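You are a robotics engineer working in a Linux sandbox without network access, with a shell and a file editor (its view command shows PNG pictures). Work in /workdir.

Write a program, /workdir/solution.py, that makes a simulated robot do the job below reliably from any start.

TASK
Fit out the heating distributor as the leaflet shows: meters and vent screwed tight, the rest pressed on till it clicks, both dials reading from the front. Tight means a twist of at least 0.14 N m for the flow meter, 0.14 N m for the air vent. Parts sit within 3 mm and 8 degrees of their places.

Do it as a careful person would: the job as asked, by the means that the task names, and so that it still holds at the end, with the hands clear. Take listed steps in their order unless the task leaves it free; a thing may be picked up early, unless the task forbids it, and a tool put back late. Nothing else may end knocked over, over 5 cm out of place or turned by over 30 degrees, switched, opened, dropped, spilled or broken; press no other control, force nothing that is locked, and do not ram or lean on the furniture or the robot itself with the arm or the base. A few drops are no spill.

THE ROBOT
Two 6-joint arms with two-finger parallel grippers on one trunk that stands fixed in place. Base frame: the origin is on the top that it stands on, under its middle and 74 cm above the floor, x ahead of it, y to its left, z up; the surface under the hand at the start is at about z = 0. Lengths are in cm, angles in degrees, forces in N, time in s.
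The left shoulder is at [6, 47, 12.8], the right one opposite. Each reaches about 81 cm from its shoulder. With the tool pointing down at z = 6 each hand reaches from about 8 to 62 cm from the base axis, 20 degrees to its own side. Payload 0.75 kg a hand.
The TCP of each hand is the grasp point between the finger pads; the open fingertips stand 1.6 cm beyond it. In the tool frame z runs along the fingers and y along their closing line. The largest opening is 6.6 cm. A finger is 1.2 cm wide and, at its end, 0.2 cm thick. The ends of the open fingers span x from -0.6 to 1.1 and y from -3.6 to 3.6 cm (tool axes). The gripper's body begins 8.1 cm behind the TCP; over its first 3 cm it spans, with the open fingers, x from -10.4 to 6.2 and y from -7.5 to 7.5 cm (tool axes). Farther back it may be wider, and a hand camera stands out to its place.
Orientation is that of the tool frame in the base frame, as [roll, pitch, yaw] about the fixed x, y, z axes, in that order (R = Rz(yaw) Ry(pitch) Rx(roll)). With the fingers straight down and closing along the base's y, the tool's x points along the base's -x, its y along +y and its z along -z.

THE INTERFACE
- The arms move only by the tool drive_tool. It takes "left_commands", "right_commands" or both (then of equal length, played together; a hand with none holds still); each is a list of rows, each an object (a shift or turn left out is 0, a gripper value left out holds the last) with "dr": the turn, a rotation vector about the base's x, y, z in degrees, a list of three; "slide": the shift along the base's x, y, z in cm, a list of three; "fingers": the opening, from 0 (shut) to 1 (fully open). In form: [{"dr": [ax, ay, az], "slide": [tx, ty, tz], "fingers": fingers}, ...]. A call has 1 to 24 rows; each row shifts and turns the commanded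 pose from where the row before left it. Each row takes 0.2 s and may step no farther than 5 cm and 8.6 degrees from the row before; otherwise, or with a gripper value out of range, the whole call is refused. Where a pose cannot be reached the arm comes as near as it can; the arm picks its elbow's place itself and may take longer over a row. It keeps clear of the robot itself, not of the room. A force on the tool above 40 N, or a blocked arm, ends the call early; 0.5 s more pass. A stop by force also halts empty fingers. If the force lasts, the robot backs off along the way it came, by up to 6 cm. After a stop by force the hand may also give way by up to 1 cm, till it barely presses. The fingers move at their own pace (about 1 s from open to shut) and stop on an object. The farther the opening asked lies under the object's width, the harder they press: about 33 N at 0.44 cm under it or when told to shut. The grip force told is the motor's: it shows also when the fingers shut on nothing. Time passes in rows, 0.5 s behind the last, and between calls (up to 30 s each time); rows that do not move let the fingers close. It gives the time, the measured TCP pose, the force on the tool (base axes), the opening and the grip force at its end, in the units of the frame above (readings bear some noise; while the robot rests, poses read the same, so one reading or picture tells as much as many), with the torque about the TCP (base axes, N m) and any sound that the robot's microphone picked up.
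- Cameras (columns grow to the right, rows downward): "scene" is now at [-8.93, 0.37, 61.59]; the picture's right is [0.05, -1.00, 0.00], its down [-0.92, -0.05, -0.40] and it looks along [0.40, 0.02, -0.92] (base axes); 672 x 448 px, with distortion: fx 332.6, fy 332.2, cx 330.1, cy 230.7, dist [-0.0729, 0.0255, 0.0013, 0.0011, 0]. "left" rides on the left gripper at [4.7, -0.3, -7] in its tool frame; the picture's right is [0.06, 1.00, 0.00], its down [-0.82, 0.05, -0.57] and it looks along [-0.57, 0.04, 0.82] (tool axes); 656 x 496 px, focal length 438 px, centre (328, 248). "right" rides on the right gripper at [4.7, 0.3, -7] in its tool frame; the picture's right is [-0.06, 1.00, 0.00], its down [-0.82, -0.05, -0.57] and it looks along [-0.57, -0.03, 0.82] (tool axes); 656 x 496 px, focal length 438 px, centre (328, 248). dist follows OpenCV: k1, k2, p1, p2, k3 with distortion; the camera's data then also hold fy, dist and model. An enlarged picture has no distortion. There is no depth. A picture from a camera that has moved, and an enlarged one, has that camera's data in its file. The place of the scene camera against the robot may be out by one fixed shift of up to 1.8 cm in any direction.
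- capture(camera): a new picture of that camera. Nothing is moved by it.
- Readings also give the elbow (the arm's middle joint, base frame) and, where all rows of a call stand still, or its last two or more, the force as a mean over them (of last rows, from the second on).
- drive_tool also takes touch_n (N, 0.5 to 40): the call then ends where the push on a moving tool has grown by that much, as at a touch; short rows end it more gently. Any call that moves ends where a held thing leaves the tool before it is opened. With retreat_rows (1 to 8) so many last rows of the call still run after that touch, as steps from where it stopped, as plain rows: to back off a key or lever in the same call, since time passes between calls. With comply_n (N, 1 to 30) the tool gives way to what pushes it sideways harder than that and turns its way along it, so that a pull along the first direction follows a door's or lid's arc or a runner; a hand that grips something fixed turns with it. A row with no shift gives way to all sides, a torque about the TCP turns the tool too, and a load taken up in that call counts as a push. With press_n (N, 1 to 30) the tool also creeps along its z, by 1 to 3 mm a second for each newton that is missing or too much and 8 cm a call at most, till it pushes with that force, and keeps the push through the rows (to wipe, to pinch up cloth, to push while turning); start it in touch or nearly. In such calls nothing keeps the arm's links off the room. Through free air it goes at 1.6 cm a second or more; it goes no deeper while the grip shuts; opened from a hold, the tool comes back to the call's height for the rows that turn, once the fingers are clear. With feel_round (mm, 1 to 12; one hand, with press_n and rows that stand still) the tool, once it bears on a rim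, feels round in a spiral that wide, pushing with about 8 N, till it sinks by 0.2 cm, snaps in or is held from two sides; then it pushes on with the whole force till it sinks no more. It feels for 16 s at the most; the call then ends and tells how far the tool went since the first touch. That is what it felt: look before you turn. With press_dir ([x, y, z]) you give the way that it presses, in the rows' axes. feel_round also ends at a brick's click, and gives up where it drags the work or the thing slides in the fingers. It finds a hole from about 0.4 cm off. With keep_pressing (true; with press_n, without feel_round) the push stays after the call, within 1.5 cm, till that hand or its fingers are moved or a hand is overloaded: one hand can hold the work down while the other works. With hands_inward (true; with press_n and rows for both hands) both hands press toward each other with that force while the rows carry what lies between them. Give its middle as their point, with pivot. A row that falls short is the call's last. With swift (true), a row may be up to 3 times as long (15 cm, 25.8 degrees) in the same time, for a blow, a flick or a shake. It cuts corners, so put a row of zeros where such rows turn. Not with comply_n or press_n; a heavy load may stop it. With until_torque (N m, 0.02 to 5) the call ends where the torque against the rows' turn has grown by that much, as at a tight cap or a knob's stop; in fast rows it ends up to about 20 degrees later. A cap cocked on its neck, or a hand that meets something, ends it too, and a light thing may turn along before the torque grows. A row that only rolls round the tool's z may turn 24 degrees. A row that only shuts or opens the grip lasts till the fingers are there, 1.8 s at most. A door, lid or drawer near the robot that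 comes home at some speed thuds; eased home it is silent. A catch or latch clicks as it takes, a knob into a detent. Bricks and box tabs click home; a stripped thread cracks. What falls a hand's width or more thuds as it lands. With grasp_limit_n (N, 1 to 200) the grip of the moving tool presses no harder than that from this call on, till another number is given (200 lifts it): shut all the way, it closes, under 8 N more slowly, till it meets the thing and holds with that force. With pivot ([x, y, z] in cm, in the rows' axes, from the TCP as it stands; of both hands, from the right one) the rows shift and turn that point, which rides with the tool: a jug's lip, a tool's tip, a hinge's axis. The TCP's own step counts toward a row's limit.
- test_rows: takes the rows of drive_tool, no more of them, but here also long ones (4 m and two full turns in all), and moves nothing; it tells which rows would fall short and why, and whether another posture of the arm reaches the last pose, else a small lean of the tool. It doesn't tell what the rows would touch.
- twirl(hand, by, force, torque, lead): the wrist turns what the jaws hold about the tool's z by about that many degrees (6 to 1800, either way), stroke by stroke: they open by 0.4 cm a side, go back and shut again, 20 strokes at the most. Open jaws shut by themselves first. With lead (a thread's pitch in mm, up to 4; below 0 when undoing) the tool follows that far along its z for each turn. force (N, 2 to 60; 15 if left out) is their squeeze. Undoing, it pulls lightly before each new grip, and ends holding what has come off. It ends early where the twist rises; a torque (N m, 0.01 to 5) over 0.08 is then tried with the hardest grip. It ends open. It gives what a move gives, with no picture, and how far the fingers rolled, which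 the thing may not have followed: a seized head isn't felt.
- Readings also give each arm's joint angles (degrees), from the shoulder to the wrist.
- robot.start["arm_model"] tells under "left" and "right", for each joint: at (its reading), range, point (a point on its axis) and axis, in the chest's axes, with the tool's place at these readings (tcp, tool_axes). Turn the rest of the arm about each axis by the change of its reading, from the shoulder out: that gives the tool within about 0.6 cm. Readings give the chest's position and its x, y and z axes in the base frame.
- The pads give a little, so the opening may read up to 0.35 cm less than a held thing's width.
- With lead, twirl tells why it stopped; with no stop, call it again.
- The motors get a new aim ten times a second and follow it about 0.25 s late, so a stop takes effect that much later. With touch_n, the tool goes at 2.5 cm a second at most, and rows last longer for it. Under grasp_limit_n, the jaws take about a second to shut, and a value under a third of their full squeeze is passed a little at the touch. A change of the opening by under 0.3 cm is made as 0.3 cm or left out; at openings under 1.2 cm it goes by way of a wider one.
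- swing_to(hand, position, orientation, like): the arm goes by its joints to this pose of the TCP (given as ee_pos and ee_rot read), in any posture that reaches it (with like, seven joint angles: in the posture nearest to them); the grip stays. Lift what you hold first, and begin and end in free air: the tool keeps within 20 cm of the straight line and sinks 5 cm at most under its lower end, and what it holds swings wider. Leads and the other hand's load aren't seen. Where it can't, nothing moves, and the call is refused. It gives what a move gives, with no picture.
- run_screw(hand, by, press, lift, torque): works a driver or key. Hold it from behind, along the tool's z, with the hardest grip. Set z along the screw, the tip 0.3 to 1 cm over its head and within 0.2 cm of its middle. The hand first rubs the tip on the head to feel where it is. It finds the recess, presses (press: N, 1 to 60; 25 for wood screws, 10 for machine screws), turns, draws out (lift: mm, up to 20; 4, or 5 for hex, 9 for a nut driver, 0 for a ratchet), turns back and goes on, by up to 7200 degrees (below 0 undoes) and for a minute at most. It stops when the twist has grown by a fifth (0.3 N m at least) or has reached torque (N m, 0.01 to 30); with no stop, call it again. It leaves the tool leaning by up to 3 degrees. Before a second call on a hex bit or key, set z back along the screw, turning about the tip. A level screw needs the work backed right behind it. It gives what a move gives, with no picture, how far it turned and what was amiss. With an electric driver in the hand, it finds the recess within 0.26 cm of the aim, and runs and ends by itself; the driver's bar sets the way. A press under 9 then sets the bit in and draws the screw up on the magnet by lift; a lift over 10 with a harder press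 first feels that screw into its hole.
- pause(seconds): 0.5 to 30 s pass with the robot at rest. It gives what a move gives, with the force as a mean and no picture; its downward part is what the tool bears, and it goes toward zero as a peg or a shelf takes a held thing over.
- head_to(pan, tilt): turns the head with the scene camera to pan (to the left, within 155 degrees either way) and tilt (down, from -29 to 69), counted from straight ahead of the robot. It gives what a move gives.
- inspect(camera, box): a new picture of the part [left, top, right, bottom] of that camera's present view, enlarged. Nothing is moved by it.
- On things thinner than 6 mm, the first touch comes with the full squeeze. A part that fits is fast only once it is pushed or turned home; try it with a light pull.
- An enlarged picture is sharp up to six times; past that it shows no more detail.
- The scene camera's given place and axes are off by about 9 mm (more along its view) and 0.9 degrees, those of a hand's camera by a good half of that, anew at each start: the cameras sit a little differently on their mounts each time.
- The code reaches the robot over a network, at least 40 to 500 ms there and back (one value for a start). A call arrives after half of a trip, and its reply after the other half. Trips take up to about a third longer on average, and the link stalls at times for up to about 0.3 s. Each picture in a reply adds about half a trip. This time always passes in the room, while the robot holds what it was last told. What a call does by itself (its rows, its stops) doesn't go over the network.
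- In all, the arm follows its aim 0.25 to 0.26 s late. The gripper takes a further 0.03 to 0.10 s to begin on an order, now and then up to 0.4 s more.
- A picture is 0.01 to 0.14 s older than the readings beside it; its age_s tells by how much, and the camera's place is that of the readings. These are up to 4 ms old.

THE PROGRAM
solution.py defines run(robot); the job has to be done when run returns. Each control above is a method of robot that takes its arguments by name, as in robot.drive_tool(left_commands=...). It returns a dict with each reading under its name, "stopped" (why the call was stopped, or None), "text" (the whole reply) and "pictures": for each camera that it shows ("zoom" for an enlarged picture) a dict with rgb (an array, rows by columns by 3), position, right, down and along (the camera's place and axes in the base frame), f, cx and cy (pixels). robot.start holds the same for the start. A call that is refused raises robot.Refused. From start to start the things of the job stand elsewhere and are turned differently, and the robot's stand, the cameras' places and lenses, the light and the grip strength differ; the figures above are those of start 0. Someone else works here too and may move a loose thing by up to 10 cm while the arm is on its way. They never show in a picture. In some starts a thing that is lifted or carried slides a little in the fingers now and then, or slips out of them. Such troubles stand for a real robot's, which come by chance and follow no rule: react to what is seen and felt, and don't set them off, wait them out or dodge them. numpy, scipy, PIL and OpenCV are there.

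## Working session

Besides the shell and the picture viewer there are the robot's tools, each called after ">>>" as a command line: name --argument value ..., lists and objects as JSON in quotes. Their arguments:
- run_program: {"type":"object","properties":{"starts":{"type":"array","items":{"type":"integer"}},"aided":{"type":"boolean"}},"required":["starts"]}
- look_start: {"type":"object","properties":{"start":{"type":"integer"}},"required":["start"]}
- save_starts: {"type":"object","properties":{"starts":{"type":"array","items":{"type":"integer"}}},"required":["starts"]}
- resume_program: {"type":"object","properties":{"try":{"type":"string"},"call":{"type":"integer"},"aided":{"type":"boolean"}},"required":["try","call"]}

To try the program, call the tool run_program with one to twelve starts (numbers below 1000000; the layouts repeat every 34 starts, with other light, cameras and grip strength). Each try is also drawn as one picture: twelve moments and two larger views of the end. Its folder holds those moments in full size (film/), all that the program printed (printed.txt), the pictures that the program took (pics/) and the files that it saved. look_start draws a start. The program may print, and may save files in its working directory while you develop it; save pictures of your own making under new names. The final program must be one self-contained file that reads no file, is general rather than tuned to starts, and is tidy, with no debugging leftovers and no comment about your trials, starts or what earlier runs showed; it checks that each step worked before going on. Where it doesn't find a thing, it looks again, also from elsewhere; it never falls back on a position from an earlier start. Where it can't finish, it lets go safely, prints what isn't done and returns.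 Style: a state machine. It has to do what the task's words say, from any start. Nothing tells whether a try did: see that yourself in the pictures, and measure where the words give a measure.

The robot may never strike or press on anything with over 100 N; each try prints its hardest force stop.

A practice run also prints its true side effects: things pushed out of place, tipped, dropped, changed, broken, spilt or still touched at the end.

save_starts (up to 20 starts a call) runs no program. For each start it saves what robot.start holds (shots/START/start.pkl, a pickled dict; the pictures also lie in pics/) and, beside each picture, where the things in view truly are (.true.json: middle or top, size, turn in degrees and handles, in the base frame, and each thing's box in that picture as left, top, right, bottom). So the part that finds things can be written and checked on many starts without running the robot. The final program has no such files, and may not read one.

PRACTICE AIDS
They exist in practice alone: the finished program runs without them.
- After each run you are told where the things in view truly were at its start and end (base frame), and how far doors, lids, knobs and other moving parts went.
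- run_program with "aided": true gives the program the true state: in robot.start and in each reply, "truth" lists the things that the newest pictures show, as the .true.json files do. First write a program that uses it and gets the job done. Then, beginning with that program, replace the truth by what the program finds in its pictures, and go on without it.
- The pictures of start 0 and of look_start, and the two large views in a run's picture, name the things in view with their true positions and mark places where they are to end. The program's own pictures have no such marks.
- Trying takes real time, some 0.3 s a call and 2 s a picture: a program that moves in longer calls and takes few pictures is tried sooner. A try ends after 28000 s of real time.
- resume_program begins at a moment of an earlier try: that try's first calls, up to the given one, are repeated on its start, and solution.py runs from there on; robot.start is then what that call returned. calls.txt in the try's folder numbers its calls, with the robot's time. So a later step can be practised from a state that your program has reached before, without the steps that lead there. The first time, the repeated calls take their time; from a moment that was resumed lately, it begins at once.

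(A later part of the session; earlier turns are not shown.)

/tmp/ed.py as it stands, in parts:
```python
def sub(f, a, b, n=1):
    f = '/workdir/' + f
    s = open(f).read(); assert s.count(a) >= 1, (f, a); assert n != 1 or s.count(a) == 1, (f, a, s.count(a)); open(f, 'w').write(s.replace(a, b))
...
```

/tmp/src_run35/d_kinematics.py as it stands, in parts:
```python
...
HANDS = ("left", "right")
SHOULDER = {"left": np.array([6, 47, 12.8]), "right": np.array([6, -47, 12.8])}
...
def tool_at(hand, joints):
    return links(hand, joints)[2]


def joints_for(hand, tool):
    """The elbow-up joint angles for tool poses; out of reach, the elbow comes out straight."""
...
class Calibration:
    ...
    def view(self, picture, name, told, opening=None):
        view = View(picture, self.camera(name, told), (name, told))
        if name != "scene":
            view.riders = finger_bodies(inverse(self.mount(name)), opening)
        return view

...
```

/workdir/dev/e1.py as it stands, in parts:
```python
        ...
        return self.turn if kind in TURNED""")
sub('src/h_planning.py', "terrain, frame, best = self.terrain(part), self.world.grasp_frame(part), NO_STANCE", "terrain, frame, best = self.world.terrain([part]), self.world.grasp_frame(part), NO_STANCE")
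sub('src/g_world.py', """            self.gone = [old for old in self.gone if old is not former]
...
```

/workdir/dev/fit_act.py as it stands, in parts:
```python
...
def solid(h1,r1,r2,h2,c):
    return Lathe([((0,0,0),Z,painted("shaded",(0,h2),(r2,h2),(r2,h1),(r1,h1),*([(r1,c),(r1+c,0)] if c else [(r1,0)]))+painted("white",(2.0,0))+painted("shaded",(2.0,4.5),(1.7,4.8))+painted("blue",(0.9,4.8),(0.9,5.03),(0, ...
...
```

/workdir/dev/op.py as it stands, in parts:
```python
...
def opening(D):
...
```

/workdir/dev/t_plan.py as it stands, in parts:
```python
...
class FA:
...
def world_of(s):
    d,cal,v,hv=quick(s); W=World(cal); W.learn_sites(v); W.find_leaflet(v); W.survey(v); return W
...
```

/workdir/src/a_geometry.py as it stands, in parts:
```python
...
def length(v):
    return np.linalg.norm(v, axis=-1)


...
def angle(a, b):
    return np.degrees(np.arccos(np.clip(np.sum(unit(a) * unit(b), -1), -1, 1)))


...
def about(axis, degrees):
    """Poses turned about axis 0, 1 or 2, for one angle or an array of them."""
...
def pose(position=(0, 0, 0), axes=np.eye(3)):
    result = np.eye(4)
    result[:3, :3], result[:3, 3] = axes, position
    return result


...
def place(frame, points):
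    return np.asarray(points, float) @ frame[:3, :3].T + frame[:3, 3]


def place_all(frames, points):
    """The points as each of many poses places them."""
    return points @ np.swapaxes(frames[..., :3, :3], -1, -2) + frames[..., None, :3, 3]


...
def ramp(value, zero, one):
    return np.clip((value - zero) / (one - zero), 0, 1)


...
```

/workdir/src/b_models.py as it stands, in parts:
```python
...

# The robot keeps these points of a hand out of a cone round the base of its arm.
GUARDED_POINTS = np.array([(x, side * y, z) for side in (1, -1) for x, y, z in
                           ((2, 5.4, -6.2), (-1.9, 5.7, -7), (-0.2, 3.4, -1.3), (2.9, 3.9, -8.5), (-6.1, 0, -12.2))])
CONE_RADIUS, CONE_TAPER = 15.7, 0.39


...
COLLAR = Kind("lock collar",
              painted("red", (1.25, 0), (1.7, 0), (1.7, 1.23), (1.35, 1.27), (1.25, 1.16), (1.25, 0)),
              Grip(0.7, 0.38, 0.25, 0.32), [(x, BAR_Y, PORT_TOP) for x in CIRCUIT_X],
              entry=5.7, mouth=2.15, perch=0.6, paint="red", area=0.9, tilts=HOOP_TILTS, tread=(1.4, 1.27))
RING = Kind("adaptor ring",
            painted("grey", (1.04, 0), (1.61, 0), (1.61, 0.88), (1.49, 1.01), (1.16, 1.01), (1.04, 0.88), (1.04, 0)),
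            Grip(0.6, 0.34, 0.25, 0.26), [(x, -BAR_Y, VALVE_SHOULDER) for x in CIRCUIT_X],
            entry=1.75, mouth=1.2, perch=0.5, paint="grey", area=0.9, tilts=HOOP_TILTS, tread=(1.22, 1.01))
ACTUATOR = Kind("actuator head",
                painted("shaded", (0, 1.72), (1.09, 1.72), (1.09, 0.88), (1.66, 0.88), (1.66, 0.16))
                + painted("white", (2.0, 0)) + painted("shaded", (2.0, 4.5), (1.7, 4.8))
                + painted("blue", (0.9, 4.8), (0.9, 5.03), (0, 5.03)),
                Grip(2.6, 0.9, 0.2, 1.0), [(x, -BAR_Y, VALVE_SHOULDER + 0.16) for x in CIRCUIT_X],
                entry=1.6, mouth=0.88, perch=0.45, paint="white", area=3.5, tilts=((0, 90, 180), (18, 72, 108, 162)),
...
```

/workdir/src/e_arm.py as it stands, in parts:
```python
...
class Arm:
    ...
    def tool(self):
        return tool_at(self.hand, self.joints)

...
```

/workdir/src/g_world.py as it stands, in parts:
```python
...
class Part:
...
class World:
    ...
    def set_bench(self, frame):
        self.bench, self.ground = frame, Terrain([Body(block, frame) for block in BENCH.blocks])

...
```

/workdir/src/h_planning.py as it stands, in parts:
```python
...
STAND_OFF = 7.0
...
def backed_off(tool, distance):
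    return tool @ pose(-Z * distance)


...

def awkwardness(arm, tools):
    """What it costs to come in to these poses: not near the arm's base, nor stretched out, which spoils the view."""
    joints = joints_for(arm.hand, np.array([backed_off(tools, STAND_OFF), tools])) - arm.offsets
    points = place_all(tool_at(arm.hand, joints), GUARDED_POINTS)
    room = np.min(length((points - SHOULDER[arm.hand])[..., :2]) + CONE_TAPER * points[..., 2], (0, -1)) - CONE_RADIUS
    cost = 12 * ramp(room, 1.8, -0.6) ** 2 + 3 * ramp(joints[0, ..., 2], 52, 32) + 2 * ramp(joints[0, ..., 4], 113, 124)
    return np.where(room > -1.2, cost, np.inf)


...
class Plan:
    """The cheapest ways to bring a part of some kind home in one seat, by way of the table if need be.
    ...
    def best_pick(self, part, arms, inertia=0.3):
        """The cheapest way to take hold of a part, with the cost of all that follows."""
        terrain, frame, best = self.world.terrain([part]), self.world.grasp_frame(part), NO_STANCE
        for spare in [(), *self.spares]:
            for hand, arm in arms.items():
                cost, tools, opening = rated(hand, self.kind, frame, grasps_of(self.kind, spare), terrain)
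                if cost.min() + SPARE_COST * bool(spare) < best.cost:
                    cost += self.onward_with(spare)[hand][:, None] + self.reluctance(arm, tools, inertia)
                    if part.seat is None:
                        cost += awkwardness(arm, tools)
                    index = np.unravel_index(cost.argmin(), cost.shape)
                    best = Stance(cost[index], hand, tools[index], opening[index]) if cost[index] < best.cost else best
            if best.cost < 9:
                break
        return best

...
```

```bash
cd /workdir && cat src/d_kinematics.py src/e_arm.py
```

```text
# ---------------------------------------------------------------- kinematics
# Joints: waist, shoulder, elbow, forearm roll, wrist pitch, wrist roll.

HANDS = ("left", "right")
SHOULDER = {"left": np.array([6, 47, 12.8]), "right": np.array([6, -47, 12.8])}
UPPER_ARM, FOREARM, HAND_LENGTH, UPPER_ARM_BEND = 30.585, 30.0, 19.97, 11.227
WRIST_REACH = 60.05
JOINT_LOW = np.array([-170, -98, 22, -165, 8, -168])
JOINT_HIGH = np.array([170, 66, 172, 165, 121, 168])
POINTING_DOWN = about(1, 180)


def links(hand, joints):
    """The poses of elbow, wrist and tool, for one set of joint angles or many."""
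    q = np.moveaxis(np.asarray(joints, float), -1, 0)
    elbow = pose(SHOULDER[hand]) @ about(2, q[0]) @ about(1, q[1] + UPPER_ARM_BEND) @ pose(Z * UPPER_ARM)
    wrist = elbow @ about(1, q[2] - 90 - UPPER_ARM_BEND) @ pose(X * FOREARM) @ about(0, q[3])
    return elbow, wrist, wrist @ about(1, q[4] + 90) @ about(2, q[5]) @ pose(Z * HAND_LENGTH)


def tool_at(hand, joints):
    return links(hand, joints)[2]


def joints_for(hand, tool):
    """The elbow-up joint angles for tool poses; out of reach, the elbow comes out straight."""
    wrist = tool[..., :3, 3] - HAND_LENGTH * tool[..., :3, 2] - SHOULDER[hand]
    span = length(wrist)
    rise = np.arccos(np.clip((UPPER_ARM ** 2 + span ** 2 - FOREARM ** 2) / (2 * UPPER_ARM * span), -1, 1))
    fold = np.arccos(np.clip((span ** 2 - UPPER_ARM ** 2 - FOREARM ** 2) / (2 * UPPER_ARM * FOREARM), -1, 1))
    waist = bearing(wrist)
    shoulder = angle(wrist, Z) - np.degrees(rise) - UPPER_ARM_BEND
    elbow = np.degrees(fold) + UPPER_ARM_BEND
    rest = np.swapaxes(about(2, waist) @ about(1, shoulder + elbow), -1, -2) @ tool
    roll = np.degrees(np.arctan2(rest[..., 1, 2], rest[..., 0, 2]))
    pitch = np.degrees(np.arccos(np.clip(rest[..., 2, 2], -1, 1)))
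    spin = np.degrees(np.arctan2(rest[..., 2, 1], -rest[..., 2, 0]))
    return np.stack([waist, shoulder, elbow, roll, pitch, spin], -1)


def joint_margins(joints):
    return np.minimum(joints - JOINT_LOW, JOINT_HIGH - joints)


def within_reach(hand, tool):
    """A tool pose, leaned outward about its TCP if the wrist can't get there otherwise."""
    out = tool[:3, 3] - SHOULDER[hand]
    widest = (out @ out + HAND_LENGTH ** 2 - WRIST_REACH ** 2) / (2 * length(out) * HAND_LENGTH)
    excess = angle(tool[:3, 2], out) - np.degrees(np.arccos(np.clip(widest, -1, 1)))
    return nudged(tool, np.r_[0, 0, 0, unit(np.cross(tool[:3, 2], out)) * max(excess, 0)])


def joints_toward(hand, tool):
    """Joint angles for a tool pose, or for one near it that the arm can take up."""
    return np.clip(joints_for(hand, within_reach(hand, tool)), JOINT_LOW, JOINT_HIGH)


def straight(hand, start, goal):
    """Joint angles that lead the tool along a straight line."""
    twist = twist_to(start, goal)
    count = int(max(length(twist[:3]) / 2, length(twist[3:]) / 7)) + 1
    return [joints_toward(hand, nudged(start, twist * (k + 1) / count)) for k in range(count)]


def jacobian(hand, joints):
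    """The tool's twist per degree of each joint."""
    tools = tool_at(hand, joints + np.vstack([np.zeros(6), np.eye(6) * 0.01]))
    return np.array([twist_to(tools[0], tool) for tool in tools[1:]]).T / 0.01


def read_pose(reply, hand):
    axes = Rotation.from_euler("xyz", reply[hand + "_ee_rot"], degrees=True).as_matrix()
    return pose(reply[hand + "_ee_pos"], axes)


def camera_pose(picture):
    u, _, vt = np.linalg.svd(np.array([picture["right"], picture["down"], picture["along"]]).T)
    return pose(picture["position"], u @ vt)


# --------------------------------------------------------------- calibration

class Calibration:
    """A Kalman filter over what is unknown at a start, fed by pictures of known shapes.

    Its state holds each arm's joint offsets and camera mount error, the scene camera's
    error, and the x, y and yaw of the distributor and of the bench.
    """

    OFFSETS = {"left": slice(0, 6), "right": slice(6, 12)}
    MOUNT = {"left": slice(12, 18), "right": slice(18, 24), "scene": slice(24, 30)}
    SITE = {DISTRIBUTOR: slice(30, 33), BENCH: slice(33, 36)}
    NOISE = {DISTRIBUTOR: np.diag(np.square([0.02, 0.02, 0.03, 0.07, 0.07, 0.07])),
             BENCH: np.diag(np.square([0.1, 0.1, 0.15, 0.3, 0.3, 0.2]))}

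    def __init__(self, start):
        joints, mount = [0.7, 0.7, 0.8, 2.2, 2.2, 2.5], [0.5] * 3 + [0.35] * 3
        self.state = np.zeros(36)
        self.spread = np.diag(np.square(joints * 2 + mount * 2 + [1.2] * 3 + [0.7] * 3 + [2.0] * 6))
        self.nominal = {hand: inverse(read_pose(start, hand)) @ camera_pose(start["pictures"][hand])
                        for hand in HANDS}

    def offsets(self, hand):
        return self.state[self.OFFSETS[hand]]

    def mount(self, hand, state=None):
        return nudged(self.nominal[hand], (self.state if state is None else state)[self.MOUNT[hand]])

    def camera(self, name, told, state=None):
        """A camera's true pose from its arm's read joints or, for the scene camera, its told pose."""
        state = self.state if state is None else state
        if name == "scene":
            return told @ nudged(np.eye(4), state[self.MOUNT[name]])
        return tool_at(name, told + state[self.OFFSETS[name]]) @ self.mount(name, state)

    def site(self, solid, state=None):
        x, y, yaw = (self.state if state is None else state)[self.SITE[solid]]
        return pose((x, y, 0)) @ about(2, yaw)

    def set_site(self, solid, frame, doubt):
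        index = self.SITE[solid]
        self.state[index] = *frame[:2, 3], bearing(frame[:3, 0])
        self.spread[index] = self.spread[:, index] = 0
        self.loosen(solid, doubt)

    def loosen(self, solid, doubt):
        """Allows for a solid having shifted by about this much."""
        self.spread[self.SITE[solid], self.SITE[solid]] += np.diag(np.square([doubt, doubt, 2 * doubt]))

    def slopes(self, predict, state):
        base = predict(state)
        turns = np.array([predict(state + step) for step in np.eye(len(state)) * 1e-4])
        spin = Rotation.from_matrix(turns[:, :3, :3] @ base[:3, :3].T).as_rotvec(degrees=True)
        return base, np.c_[turns[:, :3, 3] - base[:3, 3], spin].T / 1e-4

    def observe(self, view, solid, predict, noise, others=(), least=0.55, start=None):
        """Fits a solid whose apparent pose depends on the state, and learns from the fit."""
        expected, slopes = self.slopes(predict, self.state)
        prior = np.linalg.inv(4 * (slopes @ self.spread @ slopes.T + noise))
        fit = view.locate(solid, expected, prior, others, start)
        if fit.count < 45 or fit.support < least + 0.1 * (fit.count < 100):
            return None
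        noise = noise + np.linalg.inv(fit.information + 1e-3 * np.eye(6))
        state = self.state
        for _ in range(3):
            surprise = twist_to(expected, fit.pose) + slopes @ (state - self.state)
            weight = np.linalg.inv(slopes @ self.spread @ slopes.T + noise)
            gain = self.spread @ slopes.T @ weight
            state, shrink = self.state + gain @ surprise, gain @ slopes
            if np.abs(gain @ surprise).max() < 0.2:
                break
            expected, slopes = self.slopes(predict, state)
        if surprise @ weight @ surprise > (200 if fit.support > 0.68 and fit.count > 500 else 40):
            return None
        self.state, self.spread = state, self.spread - shrink @ self.spread
        self.spread = (self.spread + self.spread.T) / 2
        return fit

    def see(self, view, solid, others=()):
        """Learns from the distributor or the bench in a view, and gives its pose as that view has it."""
        camera = view.camera
        to_origin = lever(self.site(solid)[:3, 3] - view.at_height(view.centre, PORT_TOP))
        fit = self.observe(view, solid,
                           lambda state: camera @ inverse(self.camera(*view.source, state)) @ self.site(solid, state),
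                           to_origin @ self.NOISE[solid] @ to_origin.T, others)
        view.camera = self.camera(*view.source)
        return fit and fit._replace(pose=view.camera @ inverse(camera) @ fit.pose)

    def view(self, picture, name, told, opening=None):
        view = View(picture, self.camera(name, told), (name, told))
        if name != "scene":
            view.riders = finger_bodies(inverse(self.mount(name)), opening)
        return view

    def see_fingers(self, picture, hand):
        """Learns the camera's place on the hand from the edges of the dark, open fingers."""
        view = View(picture, self.mount(hand))
        points, tangents = OPEN_FINGER_EDGES.points[::9], OPEN_FINGER_EDGES.tangents[::9]
        pixels, normals, _ = view.outline(np.eye(4), points, tangents)
        outward = view.bare(view.eye + view.rays(pixels + 40 * normals), finger_bodies(np.eye(4), FULL_OPENING))
        normals *= np.where(outward, 1, -1)[:, None]
        slopes = np.dstack(np.gradient(cv2.GaussianBlur(view.tone.mean(2), (0, 0), 4), axis=(1, 0)))
        slopes = np.pad(slopes / (length(slopes)[..., None] + 0.03), ((1, 1), (1, 1), (0, 0)))
        shifts = np.array(list(itertools.product(np.arange(-2.1, 2.11, 0.12), repeat=3)))
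        pixels = np.clip(view.pixels(points + shifts[:, None]) + 1.5, 0, view.size + 1).astype(int)
        best = shifts[np.sum(slopes[pixels[..., 1], pixels[..., 0]] * normals, (1, 2)).argmax()]
        start = view.refine(OPEN_FINGER_EDGES, pose(best), certainty([0.3] * 6), widths=(8, 6, 4, 2)).pose
        return self.observe(view, OPEN_FINGER_EDGES, lambda state: view.camera @ inverse(self.mount(hand, state)),
                            np.diag(np.square([0.02, 0.02, 0.04, 0.2, 0.2, 0.2])), least=0.8, start=start)


# ------------------------------------------------------------------- the arm

STIFFNESS = np.radians([43, 265, 227, 10.4, 37, 10.4]) * 100    # N cm per degree of each joint
HAND_WEIGHT = 6.5
ROW_SHIFT, ROW_TURN, CALL_ROWS = 4.0, 8.3, 24
MOST_SHORTFALLS = 6     # rows of one move that may be out of reach before it is given up
MOST_DRIFT = np.repeat([1.5, 3.0], 3)   # the largest twist that one move's error is believed to be


class Mishap(Exception):
    """A step didn't go as it should."""


class Missed(Mishap):
    """The fingers shut on something else than the part, or on nothing."""


class Blocked(Mishap):
    """The hand didn't get to where it was sent."""


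class Overload(Blocked):
    """The robot stopped a move because of the force on the tool."""


def joint_loads(hand, joints, force, point):
    """The torque in N cm that each joint needs for the tool to put a force on a point."""
    slopes = jacobian(hand, joints)
    return np.degrees(slopes[:3].T @ force) + slopes[3:].T @ np.cross(point - tool_at(hand, joints)[:3, 3], force)


def lag(hand, joints, ways):
    """By how much the command leads each joint when that last moved this way (-1 to 1)."""
    elbow, wrist, tool = links(hand, joints)
    out, hand_middle = about(2, joints[0])[:3, 0], wrist[:3, 3] * 0.55 + tool[:3, 3] * 0.45
    masses = ((0.8, SHOULDER[hand] * 0.3 + elbow[:3, 3] * 0.7), (0.75, (elbow + wrist)[:3, 3] / 2), (0.7, hand_middle))
    load = sum(0.0981 * mass * (centre - SHOULDER[hand]) @ out for mass, centre in masses)
    sag = wrist[:3, :2].T @ np.cross(hand_middle - wrist[:3, 3], HAND_WEIGHT * Z) / STIFFNESS[3:5]
    middle = np.array([0, -0.17 * load, -0.43, *sag, 0])
    return middle + ways * np.array([0.13, 0.52 + 0.097 * load, 0.42, 0.15, 0.21, 0.14])


class Arm:
    """Moves one arm in true joint angles, allowing for its offsets, sag and friction."""

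    def __init__(self, robot, hand, calibration):
        self.robot, self.hand, self.calibration = robot, hand, calibration
        self.clicks = 0     # things heard to snap on, less things heard to pop off
        self.adrift = False     # whether the robot has changed the commanded pose since the last free move
        self.note(robot.start)
        self.command = tool_at(hand, self.read + lag(hand, self.read, np.zeros(6)))

    def note(self, reply):
        self.read = joints_for(self.hand, read_pose(reply, self.hand))
        self.opening, self.torque = reply[self.hand + "_width"], np.array(reply[self.hand + "_torque"])
        self.listen(reply)

    def listen(self, reply):
        heard = str(reply.get("heard"))
        self.clicks += heard.count("snap") - heard.count("pop")

    @property
    def clicked(self):
        return self.clicks > 0

    @property
    def offsets(self):
        return self.calibration.offsets(self.hand)

    @property
    def joints(self):
        return self.read + self.offsets

    @property
    def tool(self):
        return tool_at(self.hand, self.joints)

    def drive(self, commands, opening=None, then=(), **options):
        """Leads the command through these poses, and past any that are out of reach; `then` are further rows.

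        Tells whether the last row was in reach.
        """
        commands, shortfalls = list(commands), 0
        while commands or then:
            rows, stops = [], [self.command]
            while commands and len(rows) < CALL_ROWS - len(then):
                twist = twist_to(stops[-1], commands[0])
                count = int(max(length(twist[:3]) / ROW_SHIFT, length(twist[3:]) / ROW_TURN)) + 1
                rows.append({"slide": (twist[:3] / count).tolist(), "dr": (twist[3:] / count).tolist()})
                stops.append(commands.pop(0) if count == 1 else nudged(stops[-1], twist / count))
            if opening is not None:
                rows[0]["fingers"] = min(opening / FULL_OPENING, 1.0)
            rows += [] if commands else then
            reply = self.robot.drive_tool(**{self.hand + "_commands": rows}, **options)
            self.note(reply)
            short = re.search(r"out of reach[^:]*: row (\d+)", reply["text"])
            reset = bool(reply["stopped"] or short)
            self.command, self.adrift = tool_at(self.hand, self.read) if reset else stops[-1], self.adrift or reset
            if reply["stopped"]:
                raise (Overload if "force" in reply["stopped"] else Mishap)(reply["stopped"])
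            rows_run = int(short[1]) if short else len(rows)
            if not commands and rows_run >= len(stops) - 1 + len(then):
                return not short
            shortfalls += reset
            commands = stops[rows_run + 1:] + commands if shortfalls <= MOST_SHORTFALLS else []
        return False

    def follow(self, path, opening=None, pace=1.0, free=True):
        """Runs through true joint angles. In `free` air it learns from where the arm comes to rest."""
        path = np.vstack([self.joints, path]) - self.offsets
        while len(path) > 2 and np.abs(path[-1] - path[-2]).max() < 0.01:
            path = path[:-1]
        commands = []
        for a, b in zip(path, path[1:]):
            ways = np.clip((b - a) / 0.08, -1, 1)
            trail = tool_at(self.hand, np.linspace(a, b, 5))
            twists = np.array([twist_to(p, q) for p, q in zip(trail, trail[1:])])
            count = max(length(twists[:, :3]).sum() / ROW_SHIFT, length(twists[:, 3:]).sum() / ROW_TURN) / pace
            stops = np.linspace(a, b, int(1.1 * count) + 2)[1:]
            commands += [tool_at(self.hand, stop + lag(self.hand, stop, ways)) for stop in stops]
        if self.drive(commands, opening) and free:
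            gain = 1.0 if self.adrift else np.interp(np.ptp(path, axis=0).max(), (2, 12), (0.4, 0.8))
            aim = np.where(np.abs(path[-1] - path[-2]) > 0.12, path[-1], self.read)
            error = twist_to(tool_at(self.hand, aim), tool_at(self.hand, self.read))
            self.command, self.adrift = nudged(self.command, gain * np.clip(error, -MOST_DRIFT, MOST_DRIFT)), False

    def glide(self, *goals, **options):
        """Moves the tool along straight lines through true poses."""
        legs = zip((self.tool, *goals), goals)
        self.follow([joints for start, goal in legs for joints in straight(self.hand, start, goal)], **options)

    def miss(self, goal, upright=1.0):
        """How far the tool is from a pose, a degree counting as a millimetre and height by a factor."""
        twist = twist_to(self.tool, within_reach(self.hand, goal))
        return max(length(twist[:3] * [1, 1, upright]), length(twist[3:]) / 10)

    def settle(self, goal, tolerance, tries=3, upright=1.0):
        for _ in range(tries):
            if self.miss(goal, upright) > tolerance:
                self.glide(goal)

    def push(self, goal, force, point):
        """Holds the tool at a pose while it puts a force on a point, winding the joints up to match."""
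        joints = joints_for(self.hand, goal) - self.offsets
        wind = joint_loads(self.hand, joints, force, point) / STIFFNESS
        self.drive([tool_at(self.hand, joints + wind + lag(self.hand, joints, np.clip(wind / 0.2, -1, 1)))])

    def fingers(self, opening, **options):
        """Opens or shuts the hand, with the arm slack where it stands."""
        slack = tool_at(self.hand, self.read + lag(self.hand, self.read, np.zeros(6)))
        self.drive([slack], then=[{"fingers": min(opening / FULL_OPENING, 1.0)}], **options)

    def look(self):
        reply = self.robot.capture(camera=self.hand)
        self.listen(reply)
        return self.calibration.view(reply["pictures"][self.hand], self.hand, self.read, self.opening)
```

```bash
cd /workdir && cat src/g_world.py; cat dev/t_near.py; cat dev/keep7.py; cat dev/cfg.py
```

```text
# ----------------------------------------------------------------- the world

# How far a part may be from where it is thought to be, as shifts and turns.
ROUGHLY, NEARLY = [0.6, 0.6, 0.2, 6, 6, 6], [0.2, 0.2, 0.12, 3, 3, 3]
SEATED, COCKED = [0.15, 0.15, 0.3, 4, 4, 4], [0.3, 0.3, 0.8, 10, 10, 4]


@dataclass(eq=False)
class Part:
    kind: Kind
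    pose: np.ndarray        # in the base frame; on a seat, in the distributor's frame
    trust: float = 0.0
    seat: int = None
    home: bool = False
    turned: float = 0.0     # how far it has been screwed in
    refused: tuple = ()     # the seats where it didn't click, once for each time
    balked: bool = False    # whether it still sits in the last of them
    tugs: int = 0           # how often it has stuck there when it was to be lifted
    first_x: float = 0.0    # how far ahead it lay when it was first seen


def rise_of(part):
    """How far a seated part is over home."""
    return part.pose[2, 3] - part.kind.seats[part.seat][2]


def sits(part):
    """Whether a part is on its seat, if only cocked, rather than beside it or tipped over."""
    kind = part.kind
    aside = length((place(part.pose, kind.solid.middle) - kind.seats[part.seat])[:2])
    upright = angle(part.pose[:3, 2], Z) < (35 if kind.tread else 14)
    return aside < 0.8 and upright and rise_of(part) < kind.mouth + (0.9 if kind in HOOPS else 0.1)


def tidied(kind, frame):
    """A part's pose with y level. Hoops are the same either way up, and what nearly stands, stands."""
    axis = frame[:3, 2] * (-1 if kind in HOOPS and frame[2, 2] < 0 else 1)
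    tilt = angle(axis, Z)
    tilt = 0 if tilt < 3 else 180 if tilt > 177 else tilt
    return pose(place(frame, kind.solid.middle)) @ about(2, bearing(axis)) @ about(1, tilt) @ pose(-kind.solid.middle)


class World:
    """Where things are, as far as the cameras have told."""

    def __init__(self, calibration):
        self.calibration = calibration
        self.parts = []
        self.gone = []          # parts that weren't found again
        self.blanks = []        # kinds and places where a near look found nothing
        self.shunned = []       # tool poses at which something went wrong
        self.barred = []        # tool poses on the way to which the arm met something
        self.leaflet = self.distributor = self.bench = self.ground = None

    def find_sites(self, view):
        """Finds the bench and the distributor in a scene view, and tells whether both are there."""
        balance(view, pose((32, 0, 0)), [])
        bench, bench_score = find_site(view, BENCH_MARKS, np.arange(-30, 31, 1.5))
        balance(view, bench, [])
        distributor, score = find_site(view, DISTRIBUTOR_MARKS, np.arange(0, 360, 3))
        if bench_score < 0.08 or score < 0.4:
            return False
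        self.calibration.set_site(BENCH, bench, 2)
        self.calibration.set_site(DISTRIBUTOR, distributor, 2)
        found = self.learn_sites(view)
        self.find_leaflet(view)
        return found

    def learn_sites(self, view):
        """Fits the distributor and the bench in a view, and tells whether both were recognised."""
        fits = [self.calibration.see(view, DISTRIBUTOR),
                self.calibration.see(view, BENCH, [Body(DISTRIBUTOR, self.calibration.site(DISTRIBUTOR))])]
        self.distributor = self.calibration.site(DISTRIBUTOR)
        self.set_bench(self.calibration.site(BENCH))
        return all(fits)

    def set_bench(self, frame):
        self.bench, self.ground = frame, Terrain([Body(block, frame) for block in BENCH.blocks])

    def follow_bench(self, view):
        """Takes over the bench's pose from a scene view if it has been pushed."""
        guess, _ = find_site(view, BENCH_MARKS, bearing(self.bench[:3, 0]) + np.arange(-9, 10, 1.5))
        fit = view.locate(BENCH, guess, certainty([1, 1, 0.01, 0.05, 0.05, 1]), self.bodies())
        if fit.support > 0.55 and length(place(fit.pose - self.bench, BENCH.blocks[0].corners)).max() > 0.8:
            self.set_bench(fit.pose)

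    def find_leaflet(self, view):
        guess, _ = find_site(view, LEAFLET_MARKS, [bearing(self.bench[:3, 0])])
        prior = certainty([0.4, 0.4, 0.01, 0.05, 0.05, 0.1])
        self.leaflet = view.locate(LEAFLET_EDGES, guess, prior, self.occluders()).pose

    def seat(self, kind, index):
        return self.distributor @ pose(kind.seats[index])

    def seat_at(self, kind, frame):
        """The seat on whose axis a part at this pose is, and how far over home; else None and no end."""
        offsets = place(inverse(self.distributor), frame[:3, 3]) - kind.seats
        index = int(length(offsets[:, :2]).argmin())
        return (index, offsets[index, 2]) if length(offsets[index, :2]) < 0.8 else (None, np.inf)

    def pose_of(self, part):
        return part.pose if part.seat is None else self.distributor @ part.pose

    def middle_of(self, part):
        return place(self.pose_of(part), part.kind.solid.middle)

    def grasp_frame(self, part):
        """The pose to grasp a part at: square on its seat, or else no lower than on the ground."""
        if part.seat is not None:
            return self.seat(part.kind, part.seat) @ pose(Z * np.clip(rise_of(part), 0, part.kind.entry))
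        holes = place(self.bench, np.reshape(part.kind.holes, (-1, 3)))
        if np.any(length(holes - part.pose[:3, 3]) < 0.9):
            return part.pose
        sunk = -self.ground.headroom(place(part.pose, part.kind.solid.skin(0.5)), -0.4)
        return shifted(part.pose, Z * np.clip(sunk, 0, 0.25))

    def loose(self, kind):
        return [part for part in self.parts if part.kind is kind and part.seat is None]

    def seated(self, kind, index):
        return next((part for part in self.parts if part.kind is kind and part.seat == index), None)

    def is_home(self, kind, index):
        return any(part.home for part in self.parts if part.kind is kind and part.seat == index)

    def is_ready(self, kind, index):
        return kind not in RESTS_ON or self.is_home(RESTS_ON[kind], index)

    def is_astray(self, part):
        """Whether a part sits where it has just failed to click, or on one that has come loose."""
        perched = part.seat is not None and not part.home
        return perched and (part.balked or not self.is_ready(part.kind, part.seat))

    def mismatch(self, part, index):
        """How unlikely a loose part is to click in a seat.

        The heads look alike, but each clicks on one valve only. They are tried in the order in which they lay.
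        """
        if part.kind is not ACTUATOR:
            return 0
        before = sum(other.first_x > part.first_x for other in self.loose(ACTUATOR))
        turn_of_seat = sum(not self.seated(ACTUATOR, other) for other in range(index))
        return 30 * abs(before - turn_of_seat) + 120 * part.refused.count(index)

    def urgency(self, part):
        """A part that lies near the seats gets harder to reach as they fill."""
        seats = place(self.distributor, part.kind.seats)
        return 8 * ramp(length((seats - self.middle_of(part))[:, :2]).min(), 14, 10)

    def neighbours(self, part, reach):
        """The loose parts round this one, the nearest first."""
        apart = {other: length(self.middle_of(other) - self.middle_of(part))
                 for other in self.parts if other.seat is None and other is not part}
        return sorted((other for other in apart if apart[other] < reach), key=apart.get)

    def bodies_of(self, parts, but=()):
        return [Body(part.kind.solid, self.pose_of(part)) for part in parts if part not in but]

    def fixtures(self):
        return [Body(DISTRIBUTOR, self.distributor), *(Body(block, self.distributor) for block in DISTRIBUTOR_FEET),
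                *(Body(block, np.eye(4)) for block in STANDS)]

    def bodies(self, but=()):
        """Everything that stands on the bench and the table."""
        return [*self.fixtures(), Body(LEAFLET, self.leaflet), *self.bodies_of(self.parts, but)]

    def terrain(self, but=()):
        return Terrain([*self.fixtures(), Body(POST, np.eye(4)), *(Body(step, self.leaflet) for step in LEAFLET_STEPS),
                        *(Body(block, self.bench) for block in BENCH.blocks), *self.bodies_of(self.parts, but)])

    def occluders(self, but=()):
        return [Body(DISTRIBUTOR, self.distributor), *(Body(block, self.bench) for block in BENCH.blocks),
                *self.bodies_of(self.parts, but)]

    def prepare(self, view):
        """Balances a view's colours and learns where the distributor is now, if that shows."""
        balance(view, self.bench, self.bodies())
        self.calibration.loosen(DISTRIBUTOR, 0.12)
        fit = self.calibration.see(view, DISTRIBUTOR, self.bodies_of(self.parts))
        if fit:
            self.distributor = self.calibration.site(DISTRIBUTOR) if view.source[0] == "scene" else fit.pose
        return fit

    def track(self, view, part, frame, spread, axes=np.eye(3), pivot=None):
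        """Fits a part near a pose. It may have shifted along the axes and turned about the pivot, or its middle."""
        others, solid = self.occluders([part]), part.kind.solid
        pivot = place(frame, solid.middle) if pivot is None else pivot
        fit = view.locate(solid, frame, certainty(spread, axes, pivot - frame[:3, 3]), others)
        return judged(view, part.kind, fit, others, in_front=True)

    def spot(self, view, part, spread, afresh=False):
        """Looks for a part near its place and takes over what is seen; `afresh`, however it may be turned."""
        frame = self.pose_of(part)
        found = [self.track(view, part, frame, spread)]
        if afresh and part.seat is None:
            fresh = sight(view, part.kind, self.middle_of(part), self.bench, self.ground, self.bodies([part]))
            if fresh:
                fresh = self.track(view, part, fresh.pose, NEARLY)
                found.append(fresh._replace(evidence=0.85 * fresh.evidence))
        elif afresh and not (recognisable(found[0]) and found[0].support > 0.6):
            tilts = [np.eye(4), *(pose(0.5 * Z) @ about(2, way) @ about(1, 22) for way in range(0, 360, 72))]
            found += [self.track(view, part, frame @ tilt, COCKED) for tilt in tilts]
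        best = max(filter(recognisable, found), key=merit, default=None)
        if best:
            part.pose, part.trust = inverse(self.distributor) @ best.pose, quality(best) + 0.3
            if part.seat is None or not sits(part):
                part.pose, part.seat, part.balked = tidied(part.kind, best.pose), None, False
        return best is not None

    def spot_held(self, view, part, tool, grasp, slack):
        """The pose of a part in the fingers, or None. It may have slid by about `slack` cm, or swung."""
        def seen(spread, swing=0, slide=0):
            frame = tool @ pose(Z) @ about(1, swing) @ pose(-Z) @ inverse(grasp) @ pose(Z * slide)
            return self.track(view, part, frame, [spread, 0.04, spread, 1, min(18 * spread, 9), 1],
                              tool[:3, :3], place(tool, Z))

        def likeness(sighting):
            return sighting.support + 0.2 * (sighting.agreement + sighting.share)

        def is_plain(sighting):
            return recognisable(sighting) or sighting.support > 0.55 and sighting.share > 0.2

        best = seen(slack)
        if best.support < 0.68:
            others = [seen(0.7, swing=swing) for swing in (0, 14, -14, 30, -30)]
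            others += [seen(0.7, slide=slide) for slide in (1.6, -1.6, -3.2) if abs(slide) < part.kind.height - 3]
            if not any(map(is_plain, (best, *others))):
                others = [seen(1.0, swing=swing) for swing in range(45, 316, 18)]
            other = max(others, key=likeness)
            best = other if likeness(other) > likeness(best) + 0.05 else best
        return best.pose if is_plain(best) else None

    def forget(self, part):
        self.parts.remove(part)
        self.gone.append(part)
        self.blanks.append((part.kind, self.middle_of(part)))

    def is_gone(self, view, part):
        """Whether the part's place shows clearly, and without it."""
        fit = Fit(self.pose_of(part), 1.0, 0, None)
        sighting = judged(view, part.kind, fit, self.occluders([part]), in_front=True)
        return sighting.share > 0.6 and sighting.agreement < 0.35

    def missing(self, kind):
        return len(kind.seats) - sum(part.kind is kind for part in self.parts)

    def check_neighbours(self, view, part):
        """Brings the loose parts round this one up to date, and notices ones that were hidden."""
        for other in self.neighbours(part, 12):
            if not self.spot(view, other, ROUGHLY) and self.is_gone(view, other):
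                self.forget(other)
        self.fill_in(view)

    def admit(self, part):
        """Takes in a part that has been seen, unless near looks have shown that place to be empty."""
        middle = self.middle_of(part)
        part.trust -= 0.3 * sum(kind is part.kind and length(point - middle) < 1.5 for kind, point in self.blanks)
        if part.trust > 1.15:
            self.parts.append(part)
            former = next((old for old in reversed(self.gone) if old.kind is part.kind), None)
            part.first_x, part.refused = (former.first_x, former.refused) if former else (middle[0], ())
            part.balked = part.seat in part.refused
            self.gone = [old for old in self.gone if old is not former]

    def check_seats(self, view):
        """Notices parts that have fallen into seats, or that were given up there too soon."""
        for kind, index in {(part.kind, index) for part in self.gone for index in range(len(part.kind.seats))}:
            if self.missing(kind) > 0 and self.is_ready(kind, index) and not self.seated(kind, index):
                sighting = self.track(view, Part(kind, None), self.seat(kind, index) @ pose(0.3 * Z), SEATED)
                if believable(sighting) and sighting.agreement > 0.6:
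                    self.admit(Part(kind, inverse(self.distributor) @ sighting.pose, quality(sighting) + 0.2, index))

    def fill_in(self, view):
        """Looks for the parts that are missing, leaving the known ones as they are."""
        self.check_seats(view)
        for found in find_parts(view, [kind for kind in KINDS if self.missing(kind) > 0],
                                self.bench, self.ground, self.bodies()):
            if self.missing(found.kind) > 0 and not self.twin_of(found):
                self.admit(Part(found.kind, tidied(found.kind, found.pose), quality(found)))

    def twin_of(self, sighting):
        middle = place(sighting.pose, sighting.kind.solid.middle)
        return next((part for part in self.loose(sighting.kind) if length(self.middle_of(part) - middle) < 2), None)

    def survey(self, view):
        """Brings all the loose parts up to date with a view of the whole table."""
        loose, fresh = [part for part in self.parts if part.seat is None], []
        self.check_seats(view)
        for found in find_parts(view, KINDS, self.bench, self.ground, self.bodies(loose)):
            twin = self.twin_of(found)
            if twin in loose:
                loose.remove(twin)
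                if twin.trust < quality(found) + 0.1 or not self.spot(view, twin, NEARLY):
                    twin.pose, twin.trust = tidied(found.kind, found.pose), quality(found)
            else:
                fresh.append(Part(found.kind, tidied(found.kind, found.pose), quality(found)))
        for part in loose:
            if self.is_gone(view, part):
                self.parts.remove(part)
                self.gone.append(part)
        for part in fresh:
            self.admit(part)
        for kind in KINDS:
            for part in sorted(self.loose(kind), key=lambda part: part.trust)[:max(-self.missing(kind), 0)]:
                self.parts.remove(part)


from t_plan import *
W=world_of(14); W.parts=[]; arms={h:FA(h) for h in HANDS}
W.set_bench(pose((32.5,4.8,0)))
def room(arm,t):
    pts=place(t,GUARDED_POINTS); return np.min(length((pts-SHOULDER[arm.hand])[:,:2])+CONE_TAPER*pts[:,2])-CONE_RADIUS
for kind,mid,tilt in ((RING,(18.3,45.6,1.72),0),(RING,(13.6,33.5,0.52),0),(RING,(12.7,35.2,0.52),0),(RING,(18.6,47,0.52),0),(ACTUATOR,(19.7,-43,2.0),90),(COLLAR,(48,40.7,1.5),36),(ACTUATOR,(58.2,-26,2.0),90)):
  for head in ((0,45,90,135,180) if tilt==90 else (0,)):
    part=Part(kind,pose(mid)@about(2,head)@about(1,tilt)@pose(-kind.solid.middle)); W.parts=[part]
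    Pn=Plan(W,kind,0,True); st=Pn.best_pick(part,arms)
    if st.tool is None: print(kind.name,mid,head,'INF'); continue
    print(kind.name,mid,head,'cost %.1f'%st.cost,'awk %.1f'%awkwardness(arms[st.hand],st.tool[None])[0],'room %.1f'%room(arms[st.hand],st.tool),'slant %.0f'%angle(st.tool[:3,2],-Z),'hover',joints_for(st.hand,backed_off(st.tool,7)).round())
exec(open('/workdir/dev/keep6.py').read().replace("if __name__=='__main__'","if 0"))
from scipy.optimize import minimize
T1,O1,B1=OLD; w=T1[:,:3,3]-6*T1[:,:3,2]; k=length(w[:,:2])<20
T0,OP,B=np.vstack([T0,T1[k]]),np.r_[OP,O1[k]],np.r_[B,B1[k]]
def dist(p,nf):
    R0,slope=p[:2]; c=p[2:].reshape(-1,3); n=len(c); c=np.repeat(c[None],len(B),0); c[:,:nf,1]+=OP[:,None]/2
    c=np.concatenate([c,c*[1,-1,1]],1); P=c@np.swapaxes(T0[:,:3,:3],1,2)+T0[:,None,:3,3]
    return (length(P[...,:2])+slope*P[...,2]).min(1)-R0
def loss(p,nf): d=dist(p,nf)/0.2; return np.mean(np.where(B,3*np.logaddexp(0,d),np.logaddexp(0,-d)))
for nf,init in ((3,[(0.3,0.2,1.5),(2.5,4,-6),(-2.2,1,-4.7),(-2,7,-9),(2,7,-9)]),(4,[(0.3,0.2,1.5),(2,3.6,-4.7),(2.7,4.2,-8),(-2.2,1,-4.7),(-2,7,-9),(6,2,-7),(-8,0,-10)])):
    p=minimize(loss,np.r_[14,0.4,np.ravel(init)],args=(nf,),method='L-BFGS-B',options=dict(maxiter=70,eps=1e-3)); d=dist(p.x,nf)
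    print(round(p.fun,3),p.x[:2],p.x[2:].reshape(-1,3).round(1).tolist())
    for o in (0.42,4.4,6.6): m=np.abs(OP-o)<0.1; print('  ',o,'blocked',np.percentile(d[B&m],[50,90,97,99]),'free',np.percentile(d[~B&m],[1,5]))
ONLY={}
```

```bash
cd /workdir/dev && cat ed.py && cat t_plan.py | head -40 && python3 - <<'EOF'
from ed import sub
sub('src/b_models.py','''# The robot keeps these points of a hand out of a cone round the base of its arm.
GUARDED_POINTS = np.array([(x, side * y, z) for side in (1, -1) for x, y, z in
                           ((2, 5.4, -6.2), (-1.9, 5.7, -7), (-0.2, 3.4, -1.3), (2.9, 3.9, -8.5), (-6.1, 0, -12.2))])
CONE_RADIUS, CONE_TAPER = 15.7, 0.39
''','''# The robot keeps these points of a hand, and their mirror images, out of a cone round the base of its arm.
GUARDED_ON_FINGER = np.array([(0.3, 0, 0.3), (2.3, 2.7, -3.7), (1.2, 4.0, -8.9), (-2.2, 2.4, -3.2)])
GUARDED_ON_BODY = np.array([(-2.8, 5.0, -11.1), (3.9, 2.8, -8.4), (-5.8, 0.3, -12.2)])
CONE_RADIUS, CONE_TAPER = 12.76, 0.2
''')
sub('src/h_planning.py','''def awkwardness(arm, tools):
    """What it costs to come in to these poses: not near the arm's base, nor stretched out, which spoils the view."""
    joints = joints_for(arm.hand, np.array([backed_off(tools, STAND_OFF), tools])) - arm.offsets
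    points = place_all(tool_at(arm.hand, joints), GUARDED_POINTS)
    room = np.min(length((points - SHOULDER[arm.hand])[..., :2]) + CONE_TAPER * points[..., 2], (0, -1)) - CONE_RADIUS
    cost = 12 * ramp(room, 1.8, -0.6) ** 2 + 3 * ramp(joints[0, ..., 2], 52, 32) + 2 * ramp(joints[0, ..., 4], 113, 124)
    return np.where(room > -1.2, cost, np.inf)
''','''def awkwardness(arm, tools, opening):
    """What it costs to come in to these poses: not near the arm's base, nor stretched out, which spoils the view."""
    joints = joints_for(arm.hand, np.array([backed_off(tools, STAND_OFF), tools])) - arm.offsets
    points = np.vstack([GUARDED_ON_FINGER + Y * opening / 2, GUARDED_ON_BODY])
    points = place_all(tool_at(arm.hand, joints), np.vstack([points, points * [1, -1, 1]]))
    room = np.min(length((points - SHOULDER[arm.hand])[..., :2]) + CONE_TAPER * points[..., 2], (0, -1)) - CONE_RADIUS
    cost = 12 * ramp(room, 1.4, -0.5) ** 2 + 3 * ramp(joints[0, ..., 2], 52, 32) + 2 * ramp(joints[0, ..., 4], 113, 124)
    return np.where(room > -0.7, cost, np.inf)
''')
sub('src/h_planning.py','cost += awkwardness(arm, tools)','cost += awkwardness(arm, tools, opening.max())')
EOF
cat > t_near.py <<'EOF'
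from t_plan import *
W=world_of(14); W.parts=[]; arms={h:FA(h) for h in HANDS}
W.set_bench(pose((32.5,4.8,0)))
def room(arm,t,o):
    p=np.vstack([GUARDED_ON_FINGER + Y * o / 2, GUARDED_ON_BODY]); pts=place(t,np.vstack([p,p*[1,-1,1]])); return np.min(length((pts-SHOULDER[arm.hand])[:,:2])+CONE_TAPER*pts[:,2])-CONE_RADIUS
if __name__=='__main__':
 for kind,mid,tilt in ((RING,(18.3,45.6,1.72),0),(RING,(19.3,45.6,1.72),0),(RING,(20.3,45.6,1.72),0),(RING,(13.6,33.5,0.52),0),(RING,(12.7,35.2,0.52),0),(RING,(18.6,47,0.52),0),(ACTUATOR,(19.7,-43,2.0),90),(COLLAR,(48,40.7,1.5),36),(ACTUATOR,(58.2,-26,2.0),90)):
  for head in ((0,45,90,135,180) if tilt==90 else (0,)):
    part=Part(kind,pose(mid)@about(2,head)@about(1,tilt)@pose(-kind.solid.middle)); W.parts=[part]
    Pn=Plan(W,kind,0,True); st=Pn.best_pick(part,arms)
    if st.tool is None: print(kind.name,mid,head,'INF'); continue
    print(kind.name,mid,head,'cost %.1f'%st.cost,'awk %.1f'%awkwardness(arms[st.hand],st.tool[None],st.opening)[0],'room %.1f'%room(arms[st.hand],st.tool,st.opening),'slant %.0f'%angle(st.tool[:3,2],-Z),'open %.1f'%st.opening,'hover',joints_for(st.hand,backed_off(st.tool,7)).round())
EOF
cd /workdir && ./mk.sh && cd dev && python3 t_near.py
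```

```text
def sub(f, a, b, n=1):
    f = '/workdir/' + f
    s = open(f).read(); assert s.count(a) >= 1, (f, a); assert n != 1 or s.count(a) == 1, (f, a, s.count(a)); open(f, 'w').write(s.replace(a, b))
def between(f, a, z, b):
    """replace from the start of a up to (not including) z"""
    f = '/workdir/' + f
    s = open(f).read(); assert s.count(a) == 1, (f, a, s.count(a)); i = s.index(a); j = s.index(z, i + len(a)); open(f, 'w').write(s[:i] + b + s[j:])
from ds import *
class FA:
    def __init__(s,h): s.hand=h; s.joints=joints_for(h,PARKED[h]); s.offsets=np.zeros(6)
def world_of(s):
    d,cal,v,hv=quick(s); W=World(cal); W.learn_sites(v); W.find_leaflet(v); W.survey(v); return W
def lean_of(frame,tool): return LEANS[nearest_lean(inverse(frame)@tool)]
if __name__=='__main__':
  for s in [int(a) for a in sys.argv[1:]] or STARTS:
    W=world_of(s); arms={h:FA(h) for h in HANDS}; out=[]; t0=time.time(); n=0
    for kind in KINDS:
        supply=SHOULDER["left" if sum(p.pose[1,3] for p in W.loose(kind))>0 else "right"]
        for i in sorted(range(len(kind.seats)),key=lambda i:-length(W.seat(kind,i)[:3,3]-supply)):
            txt=kind.name.split()[-1][:3]+':'
            for step in range(5):
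                if not W.loose(kind): txt+='none'; break
                P=Plan(W,kind,i,True); n+=1; st,part=min([(P.best_pick(p,arms),p) for p in W.loose(kind)],key=lambda c:min(c[0].cost,99)-W.urgency(c[1])+W.mismatch(c[1],i))
                if np.isinf(st.cost): txt+='INF(%s tilt %d)'%(W.middle_of(part)[:2].round(),angle(part.pose[:3,2],Z)); W.parts.remove(part); break
                g=squared_up(inverse(W.grasp_frame(part))@st.tool); d,seat=P.best_drop(part,arms[st.hand],g)
                txt+='%s%d[%d/%d]'%(st.hand[0].upper(),round(st.cost),angle(st.tool[:3,2],-Z),angle(d.tool[:3,2],-Z) if d.tool is not None else -1)
                if np.isinf(d.cost): txt+='NODROP'; W.parts.remove(part); break
                if seat:
                    W.parts.remove(part); h=min(HANDS,key=lambda h:P.driving[h].min()); l=LEANS[P.driving[h].argmin()]
                    txt+='!' if P.finishing[st.hand][nearest_lean(g)]<P.regrasp else h[0]+('%d'%l if l else '')
                    if kind in TURNED: txt+='(%d)'%np.ptp(P.best_stroke(None)[2])
                    break
                part.pose=tidied(kind,d.tool@inverse(g)); txt+='>' if part.pose[2,2]>0.9 else '~'
            W.parts.append(Part(kind,pose(kind.seats[i]),seat=i,home=True)); out.append(txt)
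    print(s,'%.0fs/%d'%(time.time()-t0,n),' '.join(out))
adaptor ring (18.3, 45.6, 1.72) 0 INF
adaptor ring (19.3, 45.6, 1.72) 0 cost 14.8 awk 6.4 room 0.0 slant 40 open 3.6 hover [-38.  -1. 131.  14.  87.  17.]
adaptor ring (20.3, 45.6, 1.72) 0 cost 8.9 awk 0.8 room 0.9 slant 40 open 3.6 hover [-36.   0. 130.  15.  87.  18.]
adaptor ring (13.6, 33.5, 0.52) 0 cost 2.3 awk 0.0 room 3.1 slant 20 open 4.3 hover [-64. -11. 134.   2.  77.   5.]
adaptor ring (12.7, 35.2, 0.52) 0 cost 4.4 awk 0.0 room 1.3 slant 30 open 3.9 hover [-65.  -4. 131.   2.  83.   4.]
adaptor ring (18.6, 47, 0.52) 0 INF
actuator head (19.7, -43, 2.0) 0 cost 4.8 awk 0.0 room 1.7 slant 30 open 5.1 hover [  8.  -4. 130.   4.  84.   7.]
actuator head (19.7, -43, 2.0) 45 cost 4.9 awk 0.2 room 1.1 slant 35 open 5.1 hover [ 32.  -1. 128.  -8.  87. -11.]
actuator head (19.7, -43, 2.0) 90 cost 10.3 awk 0.8 room 0.9 slant 40 open 5.1 hover [ 45.   2. 127. -12.  89. 133.]
actuator head (19.7, -43, 2.0) 135 cost 12.7 awk 0.1 room 1.3 slant 36 open 5.1 hover [-11.  -0. 128.  12.  87.  33.]
actuator head (19.7, -43, 2.0) 180 cost 8.4 awk 0.0 room 1.4 slant 20 open 5.1 hover [ 10. -15. 136.   3.  79.   9.]
lock collar (48, 40.7, 1.5) 0 cost 1.7 awk 0.0 room 30.3 slant 26 open 4.5 hover [ -7.  44.  52.  -3. 109.  -7.]
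actuator head (58.2, -26, 2.0) 0 INF
actuator head (58.2, -26, 2.0) 45 INF
actuator head (58.2, -26, 2.0) 90 cost 13.3 awk 0.0 room 34.4 slant 28 open 5.1 hover [ 13.  22.  91.  21.  45. -93.]
actuator head (58.2, -26, 2.0) 135 INF
actuator head (58.2, -26, 2.0) 180 INF
```

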